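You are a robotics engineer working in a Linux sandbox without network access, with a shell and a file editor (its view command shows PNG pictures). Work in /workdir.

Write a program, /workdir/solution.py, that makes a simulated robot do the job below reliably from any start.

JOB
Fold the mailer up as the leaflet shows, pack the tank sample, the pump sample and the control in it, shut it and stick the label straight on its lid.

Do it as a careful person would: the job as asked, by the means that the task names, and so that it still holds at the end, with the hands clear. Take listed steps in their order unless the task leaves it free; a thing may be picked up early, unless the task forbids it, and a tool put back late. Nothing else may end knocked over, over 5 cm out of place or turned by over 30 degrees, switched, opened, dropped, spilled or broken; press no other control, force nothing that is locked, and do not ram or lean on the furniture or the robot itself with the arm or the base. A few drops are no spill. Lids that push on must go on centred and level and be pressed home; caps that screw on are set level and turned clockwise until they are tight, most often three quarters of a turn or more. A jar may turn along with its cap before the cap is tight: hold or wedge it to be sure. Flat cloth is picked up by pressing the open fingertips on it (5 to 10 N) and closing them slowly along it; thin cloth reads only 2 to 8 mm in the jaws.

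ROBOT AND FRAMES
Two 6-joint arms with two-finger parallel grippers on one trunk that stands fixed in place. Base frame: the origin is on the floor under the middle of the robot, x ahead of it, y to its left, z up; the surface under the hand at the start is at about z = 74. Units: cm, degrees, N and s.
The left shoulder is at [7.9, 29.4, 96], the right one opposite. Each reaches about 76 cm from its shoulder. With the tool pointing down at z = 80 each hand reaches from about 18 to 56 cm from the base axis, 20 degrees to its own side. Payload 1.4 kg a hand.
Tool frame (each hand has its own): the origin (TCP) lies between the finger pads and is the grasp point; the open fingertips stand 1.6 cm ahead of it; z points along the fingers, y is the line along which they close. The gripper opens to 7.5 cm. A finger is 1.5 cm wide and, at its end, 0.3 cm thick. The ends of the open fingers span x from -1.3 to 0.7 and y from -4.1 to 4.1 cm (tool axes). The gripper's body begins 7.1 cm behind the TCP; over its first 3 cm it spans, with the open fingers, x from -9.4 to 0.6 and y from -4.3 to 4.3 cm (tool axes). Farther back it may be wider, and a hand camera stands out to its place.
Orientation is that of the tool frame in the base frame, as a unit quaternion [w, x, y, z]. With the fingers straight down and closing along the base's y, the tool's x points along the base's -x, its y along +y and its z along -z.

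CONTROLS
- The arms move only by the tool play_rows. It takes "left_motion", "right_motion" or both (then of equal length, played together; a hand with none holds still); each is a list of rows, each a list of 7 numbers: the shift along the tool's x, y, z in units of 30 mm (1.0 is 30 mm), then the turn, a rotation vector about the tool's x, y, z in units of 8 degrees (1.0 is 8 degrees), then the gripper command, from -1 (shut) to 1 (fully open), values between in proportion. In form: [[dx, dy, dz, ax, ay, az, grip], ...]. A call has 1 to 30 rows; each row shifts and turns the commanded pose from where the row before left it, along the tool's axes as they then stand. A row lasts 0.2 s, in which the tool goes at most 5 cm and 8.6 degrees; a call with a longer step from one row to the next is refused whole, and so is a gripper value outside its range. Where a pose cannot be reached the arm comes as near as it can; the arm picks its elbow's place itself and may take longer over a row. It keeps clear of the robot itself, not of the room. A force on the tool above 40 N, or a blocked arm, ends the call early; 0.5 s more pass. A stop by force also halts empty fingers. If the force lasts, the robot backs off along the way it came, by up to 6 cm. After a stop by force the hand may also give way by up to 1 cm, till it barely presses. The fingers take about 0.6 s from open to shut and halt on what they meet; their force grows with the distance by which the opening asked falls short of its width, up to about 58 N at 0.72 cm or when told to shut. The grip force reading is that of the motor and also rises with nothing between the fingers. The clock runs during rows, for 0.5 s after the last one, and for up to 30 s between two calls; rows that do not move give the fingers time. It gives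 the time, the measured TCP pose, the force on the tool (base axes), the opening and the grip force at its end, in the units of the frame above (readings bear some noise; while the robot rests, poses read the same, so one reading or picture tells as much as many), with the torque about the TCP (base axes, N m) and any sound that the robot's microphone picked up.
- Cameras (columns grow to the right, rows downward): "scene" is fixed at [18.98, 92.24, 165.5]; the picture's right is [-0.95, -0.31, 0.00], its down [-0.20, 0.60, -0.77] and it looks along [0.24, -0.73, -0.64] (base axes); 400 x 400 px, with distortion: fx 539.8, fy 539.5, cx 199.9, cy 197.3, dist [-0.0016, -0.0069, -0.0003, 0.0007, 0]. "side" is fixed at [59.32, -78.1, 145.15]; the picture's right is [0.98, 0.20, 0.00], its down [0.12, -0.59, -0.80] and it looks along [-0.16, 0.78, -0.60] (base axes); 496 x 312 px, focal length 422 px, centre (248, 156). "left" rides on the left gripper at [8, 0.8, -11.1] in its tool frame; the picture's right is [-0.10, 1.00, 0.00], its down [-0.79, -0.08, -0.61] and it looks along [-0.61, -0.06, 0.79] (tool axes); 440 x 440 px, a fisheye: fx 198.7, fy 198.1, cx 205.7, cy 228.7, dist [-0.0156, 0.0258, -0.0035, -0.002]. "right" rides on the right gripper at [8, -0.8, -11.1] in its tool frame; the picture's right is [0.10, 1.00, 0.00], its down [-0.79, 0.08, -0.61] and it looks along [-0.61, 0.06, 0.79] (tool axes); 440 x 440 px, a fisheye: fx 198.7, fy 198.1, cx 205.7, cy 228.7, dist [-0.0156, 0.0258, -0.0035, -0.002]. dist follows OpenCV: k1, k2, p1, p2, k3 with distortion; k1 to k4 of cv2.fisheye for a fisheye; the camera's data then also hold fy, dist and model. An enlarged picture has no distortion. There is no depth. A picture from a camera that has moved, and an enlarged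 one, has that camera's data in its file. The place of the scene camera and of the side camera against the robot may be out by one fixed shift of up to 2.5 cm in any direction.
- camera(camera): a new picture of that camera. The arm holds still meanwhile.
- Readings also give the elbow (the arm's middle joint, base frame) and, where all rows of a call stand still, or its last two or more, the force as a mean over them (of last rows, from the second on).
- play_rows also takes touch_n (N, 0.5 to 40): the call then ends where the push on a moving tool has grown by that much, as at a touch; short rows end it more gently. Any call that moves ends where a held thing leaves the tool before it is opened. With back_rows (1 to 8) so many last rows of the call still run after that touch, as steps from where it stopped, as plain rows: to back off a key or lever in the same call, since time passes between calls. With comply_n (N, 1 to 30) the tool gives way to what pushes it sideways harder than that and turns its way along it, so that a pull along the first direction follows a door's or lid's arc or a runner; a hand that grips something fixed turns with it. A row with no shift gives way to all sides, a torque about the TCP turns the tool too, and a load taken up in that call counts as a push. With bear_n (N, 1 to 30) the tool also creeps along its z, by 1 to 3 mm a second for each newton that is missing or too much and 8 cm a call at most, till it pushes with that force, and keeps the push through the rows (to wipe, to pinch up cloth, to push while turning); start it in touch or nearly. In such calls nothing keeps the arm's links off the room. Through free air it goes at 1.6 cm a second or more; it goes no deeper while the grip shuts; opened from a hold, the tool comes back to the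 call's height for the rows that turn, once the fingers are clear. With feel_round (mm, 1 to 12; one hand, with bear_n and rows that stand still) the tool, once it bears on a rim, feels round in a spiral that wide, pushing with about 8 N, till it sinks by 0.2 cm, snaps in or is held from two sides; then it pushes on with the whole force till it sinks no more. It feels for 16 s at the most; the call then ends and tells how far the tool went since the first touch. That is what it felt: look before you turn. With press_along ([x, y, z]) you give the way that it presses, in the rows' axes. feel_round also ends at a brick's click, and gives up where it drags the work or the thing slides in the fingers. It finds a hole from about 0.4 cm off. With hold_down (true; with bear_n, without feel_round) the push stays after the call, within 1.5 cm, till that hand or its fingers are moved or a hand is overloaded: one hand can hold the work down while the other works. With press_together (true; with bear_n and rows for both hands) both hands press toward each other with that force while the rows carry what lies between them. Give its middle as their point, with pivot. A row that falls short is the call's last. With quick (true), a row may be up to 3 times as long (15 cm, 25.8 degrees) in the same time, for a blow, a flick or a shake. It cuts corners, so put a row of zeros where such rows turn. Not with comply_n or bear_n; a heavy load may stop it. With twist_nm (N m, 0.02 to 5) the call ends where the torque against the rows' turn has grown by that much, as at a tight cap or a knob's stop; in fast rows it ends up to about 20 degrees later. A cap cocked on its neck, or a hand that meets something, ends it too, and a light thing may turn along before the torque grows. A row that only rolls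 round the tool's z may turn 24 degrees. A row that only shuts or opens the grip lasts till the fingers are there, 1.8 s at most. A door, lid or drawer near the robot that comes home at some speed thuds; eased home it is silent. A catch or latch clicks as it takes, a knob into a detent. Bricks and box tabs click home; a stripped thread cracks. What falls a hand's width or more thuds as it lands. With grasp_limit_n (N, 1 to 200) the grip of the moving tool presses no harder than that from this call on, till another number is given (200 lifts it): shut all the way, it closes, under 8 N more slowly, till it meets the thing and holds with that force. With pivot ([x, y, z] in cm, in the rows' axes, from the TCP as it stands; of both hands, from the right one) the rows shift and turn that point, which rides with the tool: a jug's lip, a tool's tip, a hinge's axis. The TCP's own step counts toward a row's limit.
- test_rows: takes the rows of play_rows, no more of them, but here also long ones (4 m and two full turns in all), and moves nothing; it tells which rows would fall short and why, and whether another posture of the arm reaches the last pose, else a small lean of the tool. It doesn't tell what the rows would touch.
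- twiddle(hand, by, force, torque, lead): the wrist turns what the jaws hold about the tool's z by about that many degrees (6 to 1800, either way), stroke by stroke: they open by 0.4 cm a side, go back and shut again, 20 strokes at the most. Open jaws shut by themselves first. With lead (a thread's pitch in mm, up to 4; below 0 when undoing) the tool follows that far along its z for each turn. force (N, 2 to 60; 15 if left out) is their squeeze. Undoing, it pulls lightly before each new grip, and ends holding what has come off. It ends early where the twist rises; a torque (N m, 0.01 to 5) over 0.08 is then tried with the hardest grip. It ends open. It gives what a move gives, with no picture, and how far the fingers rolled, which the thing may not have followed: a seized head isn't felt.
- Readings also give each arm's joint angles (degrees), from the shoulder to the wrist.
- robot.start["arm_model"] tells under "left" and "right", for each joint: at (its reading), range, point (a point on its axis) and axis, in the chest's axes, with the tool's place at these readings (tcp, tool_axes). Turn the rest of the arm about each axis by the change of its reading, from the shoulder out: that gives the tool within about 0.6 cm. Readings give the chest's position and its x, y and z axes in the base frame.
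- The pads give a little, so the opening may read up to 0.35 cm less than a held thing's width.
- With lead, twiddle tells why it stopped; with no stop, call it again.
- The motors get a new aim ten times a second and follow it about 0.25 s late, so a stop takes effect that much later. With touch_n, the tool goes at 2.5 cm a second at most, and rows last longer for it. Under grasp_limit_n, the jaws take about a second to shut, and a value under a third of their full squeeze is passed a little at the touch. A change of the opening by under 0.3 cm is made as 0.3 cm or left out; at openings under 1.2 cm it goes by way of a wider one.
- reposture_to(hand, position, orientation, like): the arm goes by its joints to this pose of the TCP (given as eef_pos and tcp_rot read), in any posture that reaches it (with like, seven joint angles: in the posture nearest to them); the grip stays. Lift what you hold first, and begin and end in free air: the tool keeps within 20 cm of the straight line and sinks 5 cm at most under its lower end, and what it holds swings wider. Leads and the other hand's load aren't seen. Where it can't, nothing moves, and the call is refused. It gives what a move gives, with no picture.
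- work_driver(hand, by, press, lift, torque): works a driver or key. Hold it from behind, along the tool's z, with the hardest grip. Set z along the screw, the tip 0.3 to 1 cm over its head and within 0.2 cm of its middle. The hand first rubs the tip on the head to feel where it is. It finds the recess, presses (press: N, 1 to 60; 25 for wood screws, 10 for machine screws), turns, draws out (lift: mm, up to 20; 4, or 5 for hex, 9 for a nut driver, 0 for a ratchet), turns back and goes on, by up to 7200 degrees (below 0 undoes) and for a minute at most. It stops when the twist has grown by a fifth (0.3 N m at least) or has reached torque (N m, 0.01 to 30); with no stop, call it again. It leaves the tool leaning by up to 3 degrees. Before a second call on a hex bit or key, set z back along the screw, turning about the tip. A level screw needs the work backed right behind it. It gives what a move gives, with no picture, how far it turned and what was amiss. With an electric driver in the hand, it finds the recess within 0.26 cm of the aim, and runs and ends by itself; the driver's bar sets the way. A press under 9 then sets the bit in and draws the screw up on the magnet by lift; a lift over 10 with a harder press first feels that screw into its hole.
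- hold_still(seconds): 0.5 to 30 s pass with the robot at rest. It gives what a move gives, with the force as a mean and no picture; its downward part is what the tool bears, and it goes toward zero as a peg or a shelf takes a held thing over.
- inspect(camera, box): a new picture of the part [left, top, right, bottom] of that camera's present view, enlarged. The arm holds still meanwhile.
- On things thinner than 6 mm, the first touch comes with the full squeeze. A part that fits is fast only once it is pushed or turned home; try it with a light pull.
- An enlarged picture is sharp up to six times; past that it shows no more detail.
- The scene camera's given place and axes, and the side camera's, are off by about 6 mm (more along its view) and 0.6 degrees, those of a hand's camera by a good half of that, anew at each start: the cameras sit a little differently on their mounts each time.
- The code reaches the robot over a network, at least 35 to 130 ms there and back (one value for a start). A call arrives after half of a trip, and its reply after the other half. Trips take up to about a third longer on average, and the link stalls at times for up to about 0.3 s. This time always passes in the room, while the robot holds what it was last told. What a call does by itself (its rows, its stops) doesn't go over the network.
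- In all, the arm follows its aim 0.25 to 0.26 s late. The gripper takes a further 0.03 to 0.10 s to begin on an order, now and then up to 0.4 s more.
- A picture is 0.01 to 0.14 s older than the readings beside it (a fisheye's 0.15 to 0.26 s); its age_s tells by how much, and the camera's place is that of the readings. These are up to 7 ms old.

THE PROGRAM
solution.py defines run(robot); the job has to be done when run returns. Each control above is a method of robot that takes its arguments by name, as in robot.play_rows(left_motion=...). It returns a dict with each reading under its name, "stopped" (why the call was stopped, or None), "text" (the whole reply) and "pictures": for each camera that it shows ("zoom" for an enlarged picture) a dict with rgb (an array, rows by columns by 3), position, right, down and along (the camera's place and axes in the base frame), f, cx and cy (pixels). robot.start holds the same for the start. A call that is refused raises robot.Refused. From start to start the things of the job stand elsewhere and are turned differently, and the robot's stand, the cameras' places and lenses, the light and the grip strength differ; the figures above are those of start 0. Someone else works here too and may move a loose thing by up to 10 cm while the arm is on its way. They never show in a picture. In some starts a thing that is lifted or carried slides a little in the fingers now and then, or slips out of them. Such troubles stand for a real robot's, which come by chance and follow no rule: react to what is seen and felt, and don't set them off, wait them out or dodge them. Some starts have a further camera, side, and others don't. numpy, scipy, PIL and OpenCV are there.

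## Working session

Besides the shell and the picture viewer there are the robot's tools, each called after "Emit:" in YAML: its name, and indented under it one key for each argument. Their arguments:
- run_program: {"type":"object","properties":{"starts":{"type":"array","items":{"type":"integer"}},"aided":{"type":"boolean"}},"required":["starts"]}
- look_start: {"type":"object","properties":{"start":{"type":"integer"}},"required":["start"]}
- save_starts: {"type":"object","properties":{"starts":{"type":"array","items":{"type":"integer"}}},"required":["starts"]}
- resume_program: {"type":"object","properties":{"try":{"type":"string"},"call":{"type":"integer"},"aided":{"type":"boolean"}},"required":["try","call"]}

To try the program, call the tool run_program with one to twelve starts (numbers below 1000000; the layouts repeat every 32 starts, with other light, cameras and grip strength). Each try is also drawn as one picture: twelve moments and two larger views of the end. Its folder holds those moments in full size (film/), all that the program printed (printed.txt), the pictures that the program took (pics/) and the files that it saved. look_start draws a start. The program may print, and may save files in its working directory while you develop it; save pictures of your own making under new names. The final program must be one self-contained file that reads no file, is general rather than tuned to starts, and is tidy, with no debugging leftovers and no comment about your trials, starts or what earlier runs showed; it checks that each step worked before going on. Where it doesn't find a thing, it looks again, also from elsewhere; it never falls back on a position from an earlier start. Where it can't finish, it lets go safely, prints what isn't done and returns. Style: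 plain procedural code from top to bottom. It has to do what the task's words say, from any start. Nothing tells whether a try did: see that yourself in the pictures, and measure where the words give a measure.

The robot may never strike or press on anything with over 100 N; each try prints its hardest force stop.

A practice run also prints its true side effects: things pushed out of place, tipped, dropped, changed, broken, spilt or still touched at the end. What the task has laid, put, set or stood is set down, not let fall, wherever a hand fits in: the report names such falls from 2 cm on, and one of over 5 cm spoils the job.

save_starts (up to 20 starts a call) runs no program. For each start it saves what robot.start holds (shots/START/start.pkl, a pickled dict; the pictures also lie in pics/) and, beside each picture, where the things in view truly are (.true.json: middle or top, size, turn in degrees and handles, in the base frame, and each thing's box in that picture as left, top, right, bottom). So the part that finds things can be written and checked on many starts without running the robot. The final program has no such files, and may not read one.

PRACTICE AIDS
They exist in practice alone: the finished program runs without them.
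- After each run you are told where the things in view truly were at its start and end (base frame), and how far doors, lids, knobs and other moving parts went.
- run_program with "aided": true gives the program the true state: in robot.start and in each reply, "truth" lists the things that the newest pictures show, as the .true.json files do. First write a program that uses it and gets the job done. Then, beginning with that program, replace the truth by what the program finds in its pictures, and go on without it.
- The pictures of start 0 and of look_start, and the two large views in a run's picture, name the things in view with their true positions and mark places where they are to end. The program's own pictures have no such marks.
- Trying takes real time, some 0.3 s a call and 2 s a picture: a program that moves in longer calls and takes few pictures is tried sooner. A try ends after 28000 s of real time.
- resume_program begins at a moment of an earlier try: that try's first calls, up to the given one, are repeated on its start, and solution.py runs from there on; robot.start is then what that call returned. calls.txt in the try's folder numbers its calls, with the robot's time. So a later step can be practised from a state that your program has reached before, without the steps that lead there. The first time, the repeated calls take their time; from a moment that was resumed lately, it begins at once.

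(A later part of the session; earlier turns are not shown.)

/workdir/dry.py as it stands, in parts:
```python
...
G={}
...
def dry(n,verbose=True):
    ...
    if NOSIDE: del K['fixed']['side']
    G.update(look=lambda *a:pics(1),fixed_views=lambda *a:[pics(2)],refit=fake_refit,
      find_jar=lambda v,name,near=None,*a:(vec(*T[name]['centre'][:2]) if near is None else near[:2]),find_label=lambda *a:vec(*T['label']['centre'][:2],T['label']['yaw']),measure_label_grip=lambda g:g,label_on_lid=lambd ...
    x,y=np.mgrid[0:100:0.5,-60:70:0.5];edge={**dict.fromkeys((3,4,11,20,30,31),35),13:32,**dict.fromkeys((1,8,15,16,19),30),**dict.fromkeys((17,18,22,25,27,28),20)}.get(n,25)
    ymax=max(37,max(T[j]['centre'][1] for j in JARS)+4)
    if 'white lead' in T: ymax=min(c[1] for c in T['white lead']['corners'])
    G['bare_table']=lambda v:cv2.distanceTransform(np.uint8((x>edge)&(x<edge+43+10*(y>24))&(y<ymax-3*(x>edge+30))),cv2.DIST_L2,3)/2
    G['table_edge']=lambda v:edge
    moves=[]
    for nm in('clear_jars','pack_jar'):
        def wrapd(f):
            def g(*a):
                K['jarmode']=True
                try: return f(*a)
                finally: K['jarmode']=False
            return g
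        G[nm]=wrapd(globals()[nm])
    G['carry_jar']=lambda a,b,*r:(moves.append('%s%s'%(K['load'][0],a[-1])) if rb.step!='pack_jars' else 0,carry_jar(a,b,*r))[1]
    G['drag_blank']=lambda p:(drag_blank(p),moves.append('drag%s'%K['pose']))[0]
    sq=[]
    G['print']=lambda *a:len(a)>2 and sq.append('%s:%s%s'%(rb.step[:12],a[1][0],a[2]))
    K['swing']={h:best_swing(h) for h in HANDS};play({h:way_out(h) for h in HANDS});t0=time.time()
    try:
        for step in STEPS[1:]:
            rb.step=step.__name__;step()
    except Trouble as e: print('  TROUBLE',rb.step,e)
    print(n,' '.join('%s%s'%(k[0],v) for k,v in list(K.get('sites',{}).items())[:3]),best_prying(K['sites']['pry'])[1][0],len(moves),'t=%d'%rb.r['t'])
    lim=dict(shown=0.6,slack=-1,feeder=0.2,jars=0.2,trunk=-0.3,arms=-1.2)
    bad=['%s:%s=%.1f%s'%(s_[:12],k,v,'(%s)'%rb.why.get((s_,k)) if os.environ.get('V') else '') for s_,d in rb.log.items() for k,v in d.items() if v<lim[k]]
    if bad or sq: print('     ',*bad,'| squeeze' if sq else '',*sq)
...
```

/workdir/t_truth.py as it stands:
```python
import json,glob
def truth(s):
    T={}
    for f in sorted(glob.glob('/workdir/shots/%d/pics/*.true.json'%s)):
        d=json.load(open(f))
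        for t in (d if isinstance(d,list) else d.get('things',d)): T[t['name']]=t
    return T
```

```bash
cd /workdir; python3 - <<'E'
s=open('dry.py').read()
s=s.replace("    moves=[]\n","    moves=[];G['PROBE']=lambda t:0;G['flap_angle']=lambda *a:85\n")
s=s.replace("list(K.get('sites',{}).items())[:3]","list(K.get('sites',{}).items())[:6]")
open('dry.py','w').write(s)
E
(V=1 OMP_NUM_THREADS=1 python3 dry.py $(seq 0 15) > d1.txt 2>&1 &) ; V=1 OMP_NUM_THREADS=1 python3 dry.py $(seq 16 31) > d2.txt 2>&1; sleep 20; cat d1.txt d2.txt | cut -c1-260
```

```text
0 w[40.5 -2 -85] p[37.5 -2 -65] r[37.5 2 -80] l[40.5 -2 -95] l[40.5 0 -90] f[37.5 2 -75] l 3 t=660
1 w[40.5 -2 -85] p[37.5 0 -75] r[40.5 0 -85] l[40.5 -2 -95] l[40.5 0 -90] f[40.5 0 -85] l 5 t=719
2 w[40.5 2 -80] p[36 2 -75] r[40.5 4 -80] l[40.5 -2 -95] l[40.5 0 -90] f[40.5 4 -80] l 2 t=660
      fold_right_s:feeder=-0.5(_side95/raise_sid356) 
3 w[41 -2 -85] p[41 2 -65] r[41 4 -80] l[41 -2 -90] l[41 0 -90] f[41 4 -80] l 4 t=676
4 w[41 -2 -85] p[41 -2 -60] r[41 0 -85] l[41 -2 -90] l[41 0 -90] f[41 0 -85] l 4 t=674
5 w[37.5 -6 -90] p[34.5 -2 -65] r[37.5 12 -70] l[40.5 -2 -95] l[40.5 0 -90] f[37.5 12 -70] l 1 t=651
      raise_back_w:feeder=-0.2(cardtip_and_f204) 
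6 w[39 0 -85] p[37.5 2 -75] r[36 6 -75] l[40.5 -2 -95] l[40.5 0 -90] f[37.5 6 -75] l 2 t=667
7 w[40.5 -2 -85] p[36 -4 -90] r[40.5 0 -85] l[40.5 -2 -95] l[40.5 0 -90] f[40.5 0 -85] r 3 t=668
8 w[40.5 -2 -85] p[37.5 0 -75] r[40.5 0 -85] l[40.5 -2 -95] l[40.5 0 -90] f[40.5 0 -85] l 6 t=741
9 w[42 6 -75] p[37.5 4 -70] r[37.5 8 -75] l[40.5 -2 -95] l[40.5 0 -90] f[37.5 8 -75] l 4 t=682
      fold_right_s:feeder=-0.9(_side95/raise_sid356) 
10 w[40.5 -2 -85] p[34.5 -2 -90] r[40.5 0 -85] l[40.5 -2 -95] l[40.5 0 -90] f[40.5 0 -85] r 4 t=679
      raise_back_w:trunk=-0.6(p_and_f181/travel109) 
11 w[41 -2 -85] p[41 -2 -60] r[41 4 -80] l[41 -2 -90] l[41 0 -90] f[41 4 -80] l 3 t=654
12 w[40.5 -2 -85] p[37.5 0 -75] r[40.5 0 -85] l[40.5 -2 -95] l[40.5 0 -90] f[40.5 0 -85] l 2 t=643
13 w[41 -2 -85] p[38 0 -75] r[41 0 -85] l[41 -2 -90] l[41 0 -90] f[41 0 -85] l 2 t=657
14 w[40.5 2 -80] p[36 2 -70] r[42 8 -90] l[40.5 -2 -95] l[40.5 0 -90] f[42 8 -90] l 6 t=729
      fold_right_s:feeder=-0.9(_side95/raise_sid356) 
15 w[40.5 -2 -85] p[37.5 0 -75] r[40.5 4 -80] l[40.5 -2 -95] l[40.5 0 -90] f[40.5 4 -80] l 3 t=680
      fold_right_s:feeder=0.0(_side95/raise_sid356) 
16 w[40.5 -2 -85] p[37.5 0 -75] r[39 4 -80] l[40.5 -2 -95] l[40.5 0 -90] f[39 4 -80] l 4 t=687
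17 w[39 -2 -85] p[34.5 -2 -90] r[40.5 4 -80] l[40.5 -2 -95] l[40.5 0 -90] f[40.5 4 -80] r 4 t=689
      raise_back_w:trunk=-0.6(p_and_f181/travel109) 
18 w[37.5 6 -90] p[37.5 8 -90] r[39 10 -75] l[40.5 -2 -95] l[40.5 0 -90] f[39 10 -75] l 2 t=650
      fold_right_s:feeder=-0.8(_side95/raise_sid356) 
19 w[39 8 -85] p[37.5 8 -80] r[37.5 8 -85] l[42 -2 -90] l[40.5 0 -90] f[39 8 -85] l 1 t=635
      fold_right_s:feeder=-0.9(_side95/raise_sid356) fold_left_ea:feeder=-0.8(fold_ears68/slide105) fold_left_ea:jars=-0.1(hold_mail89/let_go73) fold_left_si:feeder=-2.2(_side95/raise_sid359) 
20 w[41 -2 -85] p[41 -2 -60] r[41 0 -85] l[41 -2 -90] l[41 0 -90] f[41 0 -85] l 1 t=649
      fold_left_ea:jars=-0.9(hold_mail89/let_go73) 
21 w[42 6 -75] p[37.5 6 -70] r[37.5 12 -80] l[40.5 0 -95] l[40.5 0 -90] f[37.5 12 -75] l 5 t=697
      fold_right_s:feeder=-0.5(_side95/raise_sid356) 
22 w[40.5 4 -80] p[34.5 4 -60] r[42 8 -90] l[40.5 -2 -95] l[40.5 0 -90] f[42 8 -90] l 1 t=635
      fold_right_s:feeder=-0.8(_side95/raise_sid356) fold_left_ea:jars=-0.9(hold_mail89/let_go73) 
23 w[39 8 -85] p[36 8 -85] r[37.5 10 -85] l[42 0 -90] l[40.5 0 -90] f[39 10 -85] l 1 t=631
      fold_right_s:feeder=-1.6(_side95/raise_sid356) fold_left_ea:feeder=-0.4(old_back289/sweep243) fold_left_si:feeder=-1.2(_side95/raise_sid359) 
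24 w[37.5 6 -90] p[34.5 6 -85] r[37.5 12 -70] l[40.5 -2 -95] l[40.5 0 -90] f[37.5 12 -70] l 0 t=611
25 w[40.5 2 -80] p[34.5 2 -60] r[37.5 4 -80] l[40.5 -2 -95] l[40.5 0 -90] f[37.5 4 -75] l 3 t=691
      fold_right_s:feeder=-0.8(_side95/raise_sid356) 
26 w[40.5 -2 -85] p[37.5 0 -75] r[37.5 2 -80] l[40.5 -2 -95] l[40.5 0 -90] f[37.5 2 -75] l 3 t=681
27 w[42 6 -75] p[37.5 4 -70] r[42 12 -80] l[40.5 -2 -95] l[40.5 0 -90] f[42 12 -80] l 3 t=667
      lift_front_w:feeder=-0.4(empt208/drag_blan160) fold_left_si:feeder=0.1(_side95/raise_sid359) 
28 w[40.5 2 -80] p[34.5 2 -60] r[42 8 -90] l[40.5 -2 -95] l[40.5 0 -90] f[42 8 -90] l 1 t=629
      fold_right_s:feeder=-0.4(_side95/raise_sid356) 
29 w[40.5 -2 -85] p[36 -2 -75] r[40.5 0 -85] l[40.5 -2 -95] l[40.5 0 -90] f[40.5 0 -85] l 3 t=677
30 w[41 -2 -85] p[41 4 -70] r[44 -6 -95] l[41 -2 -90] l[41 0 -90] f[44 -6 -95] l 1 t=652
31 w[41 -2 -85] p[41 6 -70] r[42.5 -4 -90] l[41 -2 -90] l[41 0 -90] f[42.5 -4 -90] l 1 t=617
      raise_back_w:feeder=-0.2(cardtip_and_f204) 
```

```bash
cd /workdir; cat src/e_fold.py
```

```text
# ---------------------------------------------------------------- holding the mailer

def leaning(hand, outward, forward=0.0, camera=(0, -1, 0)):
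    """Tool axes with the hand leaning out to its own side and the fingers pointing toward the lid by so many degrees."""
    return tool(way(-ACROSS[hand] * tan(outward), tan(forward), -1), way(*camera))


def upright_tool(hand, outward, forward=0.0):
    """Tool axes with the jaws closing from front to back and the camera on the hand's own side."""
    return leaning(hand, outward, forward, (ACROSS[hand], 0, 0))


def side_tool(hand, lean, tilt=21.0, base=None):
    """Tool axes with the jaws closing across the mailer, the hand leaning out to its own side and toward the front."""
    axes = frame_of(K['pose'])[1] if base is None else base[1]
    return axes @ tool((-ACROSS[hand] * sin(lean) * cos(tilt), sin(tilt), -cos(lean) * cos(tilt)), (0, -1, 0))


def backed(stop, by, opening=None):
    """A stop drawn back along the fingers."""
    return stop[0] - by * stop[1][:, 2], stop[1], stop[2] if opening is None else opening


def aloft(pose, height, roll):
    """The base's frame when it is lifted and rolled left side up."""
    origin, axes = frame_of(pose)
    return origin + height * UP, axes @ spin((0, 1, 0), roll)


def wall_grip(fold, base=None):
    """The stop at which the right hand holds the front wall from above."""
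    origin, axes = panel_frame('front', {'front': fold}, base)
    return origin + axes @ vec(5, -8.75, 0), axes @ tool((-sin(20), cos(20), 0), (1, 0, 0)), 0


def back_grip(fold, base=None):
    """The stop at which the left hand has the back wall's corner between its fingers, from the side."""
    origin, axes = panel_frame('back', {'back': fold}, base)
    return origin + axes @ vec(-9, 10.55, 0), axes @ tool((cos(26), -sin(26), 0), (0, -1, 0)), 0


def side_grip(hand, base=None):
    """The stop at which a hand holds its finished side wall from above."""
    return tip_at(on_panel('base', 8.47 * ACROSS[hand], 0, 1.35, base=base), side_tool(hand, 0, 25, base), 0)


def note_grip(hand):
    """Keep where the holding hand is in the mailer's frame. Under a push the arm gives a little more than it reads."""
    (origin, axes), (p, R) = frame_of(K['pose']), where(hand)
    K['holder'], K['grip'] = hand, (axes.T @ (p - 0.06 * K['push'][hand][:3] - origin), axes.T @ R)


def carrying(base):
    """The stop at which the holding hand has the mailer's base at a frame."""
    origin, axes = base
    return origin + axes @ K['grip'][0], axes @ K['grip'][1], 0


def take(hand, stop, opening, run_up):
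    """Come in along the fingers and shut them on card."""
    travel(hand, backed(stop, run_up, opening))
    follow(hand, [backed(stop, 1, opening)], speed=2)
    settle(hand)
    follow(hand, [backed(stop, 0, opening), stop], rest=3)
    need(0.08 < width(hand) < 1.4, f'the {hand} hand did not shut on card')


def let_go(hand):
    shift(hand, 0, push=0)
    set_jaws(hand, np.clip(width(hand) + 1.2, 3, OPEN), grasp_limit_n=200)
    shift(hand, -8 * K['goal'][hand][1][:, 2])
    if K['holder'] == hand:
        K['holder'] = None


def hold_mailer(hand):
    """Let a hand hold the mailer down: by the side wall on its side if that is finished, else by the back wall."""
    if K['holder'] != hand:
        finished = K['folds'].get(hand + ' outer', 0) > 80
        refit(hand, back=3 if finished else 9)
        take(hand, side_grip(hand) if finished else back_grip(K['folds']['back']), 3.5, 7)
        if not finished:
            follow(hand, [back_grip(88)])
            K['folds']['back'] = 88
        shift(hand, 0, push=-10 * UP)
        if K['holder']:
            let_go(OTHER[hand])
        note_grip(hand)


def check_hold(others=(), **doubts):
    refit(OTHER[K['holder']], others=others, **doubts)
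    note_grip(K['holder'])


def slide(pose):
    """Slide the mailer to a pose by the wall that is held."""
    hand = K['holder']
    for _ in range(2):
        if np.linalg.norm((pose - K['pose']) / (1.3, 1.5, 4.5)) > 1:
            follow(hand, [carrying(aloft(K['pose'], 0.3, 0))], push=0)
            follow(hand, [carrying(aloft(each, 0.3, 0)) for each in route(pose)[0]], speed=2, turning=5, carrying=True)
            follow(hand, [carrying(frame_of(pose))], push=-10 * UP, rest=1)
            K['pose'] = pose
            check_hold()


def near_site(site, tolerance=1.0):
    return np.linalg.norm((K['pose'] - site) / (2.2, 3, 7)) < tolerance


def put_back(site):
    """Slide the open box back to a site if it has got away from there."""
    if not near_site(site):
        make_room(K['rooms']['lid'], mailer_balls(frame_of((K['pose'] + site) / 2)))
        hold_mailer('left')
        slide(site)
        let_go('left')
        refit('left', back=3)


# ---------------------------------------------------------------- front and back wall

# Rows for which a crease is kept folded so that it takes its set, and the share of the angle that then stays.
DWELL, SET = 24, 0.585


def pry_stops(hand, start):
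    """Stops at which the rear fingertip pins the base, and the front one comes down, takes the wall's edge and lifts it."""
    inset, side = min(2.0, 7.1 - 5.72 * cos(start)), ACROSS[hand]
    pin = place(3.5 * side, inset - 5.15, CARD)

    def stop(rock, opening):
        return tip_at(pin, tool(way(0, -sin(rock - 2.3), -cos(rock - 2.3)), way(side, 0, 0)), opening, -side)

    edges = [vec(inset + 5.72 * cos(fold), 5.72 * sin(fold)) for fold in np.linspace(start, start + (24 if start < 4 else 46), 7)]
    rocks = [np.degrees(np.arctan2(edge[1], edge[0]) - np.arctan2(edges[0][1], edges[0][0])) for edge in edges]
    return [stop(0, OPEN)] + [stop(rock, edge @ vec(cos(rock), sin(rock))) for rock, edge in zip(rocks, edges)]


def pry_front_wall(hand, force):
    """One fingertip pins the base, the other one takes the wall's edge and lifts it by rocking the hand."""
    start, rear = max(0, K['folds'].get('front', 0.0)), -ACROSS[hand]
    (p, R, _), *rocking = pry_stops(hand, start)
    travel(hand, (p + 5 * UP, R, OPEN), (p + 1.5 * UP, R, OPEN))
    move(hand, p + 0.7 * UP, speed=0.4)
    settle(hand)
    K['contact'][hand] = vec(0, rear * (1.5 if start < 4 else 3.5), 1.6)
    follow(hand, [(p, R, OPEN)] * 2, speed=0.4, push=-16 * UP)
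    follow(hand, [backed(rocking[0], 0, 0)], grasp_limit_n=12, rest=1)
    K['contact'][hand] = vec(0, rear * 3.3, 1.6)
    K['folds']['front'] = np.interp(start, (0, 5, 18, 26, 45), (6, 16, 30, 50, 62))
    follow(hand, [backed(stop, 0, 0) for stop in rocking[1:]], push=-force * UP, turning=4)
    p, R = where(hand)
    pin = p + R @ vec(0, rear * width(hand) / 2, 1.6)
    follow(hand, [tip_at(pin + 0.4 * UP, R, opening, rear) for opening in np.linspace(width(hand), OPEN, 4)[1:]]
           + [tip_at(pin + 9 * UP, rocking[0][1], OPEN, rear)], push=0, rest=1, grasp_limit_n=200)
    K['contact'][hand] = vec(0, 0, 1.6)


# The blank on its way from tipped up to set down: shift toward the lid, turn, roll, front wall, back wall.
TIPPED, NEARLY, DOWN = (-3, 31, 26, 68, 0), (-1, 10, 10, 75, 50), (0, 0, 0, 75, 80)


def tipping(site, shift_, yaw, roll, front, back, droop=0.0):
    """The base's frame, the folds and the stops of both hands at a moment of raising the walls.

    The blank hangs down from the front crease by the droop, and its lowest corner just clears the table."""
    origin, axes = aloft(beside(site, 0, shift_, yaw), 20.9 * sin(roll) + 9 * sin(droop), roll)
    drooped = axes @ spin((1, 0, 0), -droop)
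    base = origin + (drooped - axes) @ vec(0, 5.15, 0), drooped
    return base, {'front': front - droop, 'back': back}, {'right': wall_grip(front - droop, base), 'left': back_grip(back, base)}


def tip_and_fork(site):
    """Tip the blank up by its front wall, take the back wall from the side and fold it well over. That hand keeps its hold."""
    fold, front = K['folds']['front'] + 8, TIPPED[3]
    (p, R, _), up = wall_grip(fold), panel_frame('front', {'front': fold})[1] @ vec(0, -1, 0)
    travel('right', (p + 4.5 * up, R, 3.5))
    move('right', p + 0.5 * up, speed=1.5)
    settle('right')
    follow('right', [(p, R, 3.5), (p, R, 0)], rest=2)
    need(width('right') > 0.08, 'the right hand missed the front wall')
    tipped = (*TIPPED, max(0, front - K['folds']['front']))
    stops = [tipping(site, *TIPPED[:2], part ** 2 * TIPPED[2], front, 0, part * tipped[-1])[2] for part in (0.25, 0.5, 0.75, 1)]
    K['way_down'] = [stop['right'] for stop in stops[::-1]]
    poses = route(beside(site, 0, *TIPPED[:2]))[0]
    follow('right', [wall_grip(front)] + [wall_grip(front, aloft(pose, 0.5, 0)) for pose in poses] + K['way_down'][::-1],
           speed=1.5, turning=4, rest=1, carrying=True)
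    K['pose'] = poses[-1]
    need(width('right') > 0.08 and np.linalg.norm(lag('right')[:3]) < 1.3, 'the blank did not come along freely')
    settle('right')
    shift('right', 0)
    fork = stops[-1]['left']
    p, R, _ = backed(fork, 8.5)
    travel('left', (p + 6 * UP, R, 6), (p, R, 6))
    PROBE(tipping(site, *tipped))
    follow('left', [backed(fork, 0, 6)], speed=2)
    set_jaws('left', 0, rest=3)
    need(0.08 < width('left') < 0.7, 'the left hand missed the back wall')
    stops = [tipping(site, *moment)[2] for moment in lerp(tipped, (*NEARLY, 0), 4) + lerp(NEARLY, DOWN, 3)]
    play({hand: [stop[hand] for stop in stops] for hand in HANDS}, speed=2, turning=6, rest=1)
    K.update(pose=site, way_down=[])
    p, R, _ = backed(stops[-1]['right'], 6)
    follow('right', [backed(stops[-1]['right'], 0, 3)] * 2 + [(p, R, 3), (p + way(14, 0, 5), R, 3)])
    follow('left', [back_grip(fold) for fold in (95, 115, 130)], push=5 * way(0, -0.5, -1), turning=6, rest=DWELL)
    follow('left', [back_grip(fold) for fold in (115, 100, 88)], push=-8 * UP, turning=6)
    K['folds'].update(front=K['folds']['front'] + 3, back=88)
    note_grip('left')


# Points on the lower part of a finger, from its pad outward, in the tool frame.
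FINGER_END = np.array([(x, y, 1.6 - up) for up in np.arange(0, 4.1, 0.25) for x, y in (
    (0.65, 0), (-0.55 - 0.86 * up, 0), (0.65, 0.2 + 0.186 * up + 0.24 * max(up - 2.85, 0)), (-0.55 - 0.86 * up, 0.2 + 0.07 * up))])


def touching(name, x, y, R, folds, fingers=(1, -1)):
    """Where the fingertips are when the given fingers, with their tips over a point of a panel, just touch its outside."""
    origin, axes = panel_frame(name, folds)
    tip = origin + axes @ vec(x, y, 0)
    points = (tip + np.vstack([FINGER_END * (1, f, 1) - (0, 0, 1.6) for f in fingers]) @ R.T - origin) @ axes
    outline = np.float32(PANELS[name][3])
    depth = max(z for u, v, z in points if cv2.pointPolygonTest(outline, (u, v), False) >= 0)
    return tip - (depth + CARD / 2) * axes[:, 2]


def sweep(hand, name, stop_at, fold, end, most, rest=0):
    """Push a flap round its crease, no faster than the soft arm follows, while the holding hand takes up the push."""
    other, outward = OTHER[hand], PANELS[name][2]
    crease = panel_frame(name)[1] @ vec(outward[1], -outward[0], 0)
    for _ in range(int((end - fold) / 10) + 4):
        behind = 15 * lag(hand)[:3] @ panel_frame(name, {name: fold})[1][:, 2]
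        if fold == end and behind < 5:
            break
        ahead = min(np.clip(24 - behind, 5, 18), end - fold)
        fold = min(fold + ahead + 1e-6, end)
        stop, push = stop_at(fold), needed_push(hand, most * np.interp(fold, (70, 110), (0.4, 1)))
        push[:3] = spin(crease, ahead) @ push[:3]
        level, arm = push[:3] * (1, 1, 0), (stop[0] - K['goal'][other][0]) / 100
        brace = np.r_[K['push'][other][2] * UP - 0.5 * level, -0.5 * cross(arm, level)[2] * UP]
        play({hand: [stop], other: [(*K['goal'][other], None)]}, push={hand: push, other: brace}, speed=0.8)
    if rest:
        shift(hand, 0, rest=rest)
    K['folds'][name] = SET * end


def ease_off(hand, stops, speed=1.0):
    """Let a flap come back slowly along stops."""
    other = OTHER[hand]
    play({hand: stops, other: [(*K['goal'][other], None)] * len(stops)}, push={hand: 0, other: K['push'][other][2] * UP}, speed=speed)


def front_wall_stop(fold):
    R = upright_tool('right', 15, np.interp(fold, (90, 150), (24, 12)))
    return tip_at(touching('front', 2, -10, R, {'front': fold}), R)


def crease_front_wall(force):
    """Press the front wall down toward the base with the shut fingers, so that it will stand upright by itself."""
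    start = K['folds']['front'] - 15
    travel('right', backed(front_wall_stop(start), 5), front_wall_stop(start), speed=3)
    sweep('right', 'front', front_wall_stop, start, 158, force, DWELL)
    ease_off('right', [front_wall_stop(fold) for fold in (140, 120, 100, 90, 80, 70)])
    follow('right', [backed(front_wall_stop(70), 7)], rest=1)


# ---------------------------------------------------------------- ears and side walls

def back_ear_stop(hand, fold):
    name, R = hand + ' back ear', side_tool(hand, 45, np.interp(fold, (30, 140), (6, 39)))
    return tip_at(touching(name, ACROSS[hand] * 12.1, 7.4, R, {name: fold, 'back': 88}), R)


def front_ear_stop(hand, fold, backing):
    """The rear finger is low on the ear, so that the wall stays up. Past 50 degrees the other one goes in front of the wall."""
    name, R = hand + ' front ear', upright_tool(hand, np.interp(fold, (0, 30, 90, 140), (36, 45, 45, 31)), np.interp(fold, (50, 100), (20, 0)))
    rear = 1 if R[:, 1] @ way(0, 1, 0) > 0 else -1
    tip = touching(name, ACROSS[hand] * np.interp(fold, (20, 80, 140), (12.4, 11.2, 11.7)), -6.8, R, {name: fold, 'front': 87}, (rear,))
    return tip_at(tip, R, max(SHUT, (tip - place(0, -backing, 0)) @ way(0, 1, 0) * np.interp(fold, (75, 100), (0, 1))), rear)


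def fold_back_ear(hand):
    """Sweep the ear round with the shut fingers till it lies near its wall, and hold it there a moment."""
    start = K['folds'].get(hand + ' back ear', 0) - 25
    stop = back_ear_stop(hand, start)
    travel(hand, backed(stop, 5), stop, speed=3)
    sweep(hand, hand + ' back ear', lambda fold: back_ear_stop(hand, fold), start, 148, 8, DWELL)
    ease_off(hand, [back_ear_stop(hand, fold) for fold in (135, 115, 95, 78, 62)])
    follow(hand, [backed(back_ear_stop(hand, 62), 7)], rest=1)


def ear_grip(fold, opening):
    """The stop at which the right hand has its front ear between the fingers, from above."""
    origin, axes = panel_frame('right front ear', {'right front ear': fold, 'front': 86})
    return tip_at(origin + axes @ vec(11.8, -8.1, 0), axes @ tool((0, 1, 0), (1, 0, 0)), opening)


def break_front_ear():
    """A crease is stiff till it has been folded once, too stiff for the loose wall to stand a push. So take the ear and bend it."""
    start = K['folds'].get('right front ear', 0)
    take('right', ear_grip(start, 0), 3.5, 5)
    follow('right', [ear_grip(fold, 0) for fold in np.linspace(start, 50, 5)[1:]], turning=6, rest=6)
    follow('right', [ear_grip(38, 0), ear_grip(26, 0), ear_grip(26, 3), ear_grip(26, 3), backed(ear_grip(26, 3), 5)], speed=2)
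    K['folds']['right front ear'] = 26


def fold_front_ear(hand):
    """Sweep the ear round with one finger and pinch it toward its wall, which that stands upright."""
    if hand == 'right' and K['folds'].get('right front ear', 0) < 20:
        break_front_ear()
    start, inward = min(K['folds'].get(hand + ' front ear', 0) - 35, 20), way(-ACROSS[hand], 0, 0)
    stop = front_ear_stop(hand, start, 7)
    travel(hand, backed(stop, 5), stop, speed=3)
    follow(hand, [front_ear_stop(hand, fold, 7) for fold in np.linspace(start, 50, 5)[1:]], speed=1, push=inward + way(0, 0.5, 0))
    follow(hand, [front_ear_stop(hand, fold, 7) for fold in (62, 75, 88, 100)], speed=1, push=2 * inward, rest=1)
    follow(hand, [front_ear_stop(hand, *step) for step in lerp((100, 7), (146, 5.2), 4)], speed=0.7, rest=DWELL, push=1.5 * inward)
    follow(hand, [front_ear_stop(hand, *step) for step in lerp((146, 5.2), (110, 5.2), 2) + lerp((110, 5.2), (100, 7), 3)], speed=0.4, push=0)
    p, R, wide = front_ear_stop(hand, 100, 7)
    away = backed((p - 2 * inward, R, wide), 8)
    follow(hand, [(p - 2 * inward, R, wide), away, (away[0] - 3 * inward + way(0, 6, 0), R, wide)], rest=1)
    K['folds'][hand + ' front ear'] = SET * 146


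def lifted(hand, part):
    """The base's frame when it is so far on the way up, with the hand's side higher."""
    return aloft(K['pose'], 10 * part, -10 * part * ACROSS[hand])


def side_stop(hand, lift, outer, over, a, b, lean=None, opening=None, spare=0.0):
    """The stop at which the fingertips lie on the inner and the outer side wall, a and b from the strip between them."""
    side, base = ACROSS[hand], lifted(hand, lift)
    folds = {hand + ' outer': outer, hand + ' top': over / 2, hand + ' inner': over / 2}
    upper = on_panel(hand + ' inner', side * (15.24 + a), 0, -CARD / 2 - spare, folds, base)
    chord = (upper - on_panel(hand + ' outer', side * (14.6 - b), 0, -CARD / 2, folds, base)) @ base[1]
    lean = np.degrees(np.arctan2(chord[2], -side * chord[0])) if lean is None else lean
    R = side_tool(hand, lean, np.interp(over, (20, 110), (21, 33)), base)
    finger = 1 if R[:, 1] @ base[1] @ vec(-side * cos(lean), 0, sin(lean)) > 0 else -1
    return tip_at(upper, R, np.linalg.norm(chord) if opening is None else opening, finger)


# Moments of raising a side wall, as values for side_stop.
OUTSIDE, UNDER, TOUCH = (1, 0, 0, 8, 0, 60, 1, 5.0), (1, 0, 0, 3.6, 0, 60, 5, 4.8), (0.6, 10, 6, 3.8, 0, 58, 5, 0.2)
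HALF, LEVEL = (0.25, 42, 12, 4, 0, 55, 5, 0.2), (0, 65, 12, 4, 0, 53, 5, 0.2)


def raise_side(hand):
    """Lift the mailer, get the upper finger under the side's flat strip and set the mailer down, so that the strip folds up."""
    other = OTHER[hand]
    p, R, _ = side_stop(hand, *OUTSIDE)
    travel(hand, (p + 3 * UP, R, 1))
    K['way_down'] = [carrying(frame_of(K['pose']))]
    follow(other, [carrying(aloft(K['pose'], 1.5, 0)), carrying(lifted(hand, 1))], push=0, turning=3, speed=1.5, rest=1, carrying=True)
    need(np.linalg.norm(where(other)[0] - carrying(lifted(hand, 1))[0]) < 2.5, f'the {other} hand cannot lift the mailer here')
    follow(hand, [side_stop(hand, *moment) for moment in (OUTSIDE, (*UNDER[:6], 1, UNDER[7]), UNDER)], speed=2)
    steps = lerp(UNDER, TOUCH, 2) + lerp(TOUCH, HALF, 3) + lerp(HALF, LEVEL, 2)
    play({hand: [side_stop(hand, *step) for step in steps], other: [carrying(lifted(hand, step[0])) for step in steps]}, speed=1.2)
    shift(other, 0, push=-10 * UP)
    K['way_down'] = []
    K['folds'].update({hand + ' outer': 65, hand + ' top': 6, hand + ' inner': 6})


def rolling_stop(hand, outer, over):
    return side_stop(hand, 0, outer, over, 4, 0, np.interp(over, (10, 50, 90), (55, 52, 45)), np.interp(over, (10, 25), (5, 5.4)), 0.15)


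def roll_over(hand):
    """Stand the side wall up and turn its inner half over with the upper finger, whose pad presses the strip between them flat."""
    side, outer, over = ACROSS[hand], K['folds'][hand + ' outer'], max(10, K['folds'][hand + ' top'] + K['folds'][hand + ' inner'])
    follow(hand, [rolling_stop(hand, *step) for step in lerp((outer, over), (88, min(over, 90)), 2)], speed=1.2, push=2 * way(-side, 0, 0))
    overs = [each for each in (23, 37, 50, 50, 63, 77) if each > over] + [90, 90]
    follow(hand, [rolling_stop(hand, 90, each) for each in overs], speed=1, push=[4 * way(-side * cos(each), 0, -sin(each)) for each in overs])
    edge = side_stop(hand, 0, 90, 115, 1.8, 4)
    follow(hand, [side_stop(hand, 0, 90, 100, 3, 2.5), edge, edge], speed=1, turning=4, push=[-4 * UP, -4 * UP, -17 * UP], rest=12)
    overs = (122, 130, 138, 146, 155, 155, 163, 171)
    follow(hand, [edge] + [side_stop(hand, 0, 90, each, 4, 3.8) for each in overs] + [wall_squeeze(hand, -7)], speed=1, turning=4,
           push=[-4 * UP] + [-(3 + 3 * sin(each)) * UP for each in (*overs, 180)], rest=1)
    K['folds'].update({hand + ' ' + part: 90 for part in ('outer', 'top', 'inner', 'front ear', 'back ear')})


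def wall_squeeze(hand, lean, opening=1.1):
    """The stop at which the fingers are astride the double wall."""
    return side_stop(hand, 0, 90, 180, 4, 3.8, lean, opening)


def seat_tab(hand):
    """Squeeze the double wall and roll the hand inward, which draws the inner half down with its tab into the slot."""
    set_jaws(hand, 0, grasp_limit_n=30, rest=4)
    if hand == 'left':
        let_go('right')
        park('right')
    follow(hand, [wall_squeeze(hand, lean, 0) for lean in (-12, -22, -22, -22, -12)], push=-10 * UP, turning=3)
    follow(hand, [wall_squeeze(hand, -4, 0)], push=0, turning=3)
    let_go(hand)
```

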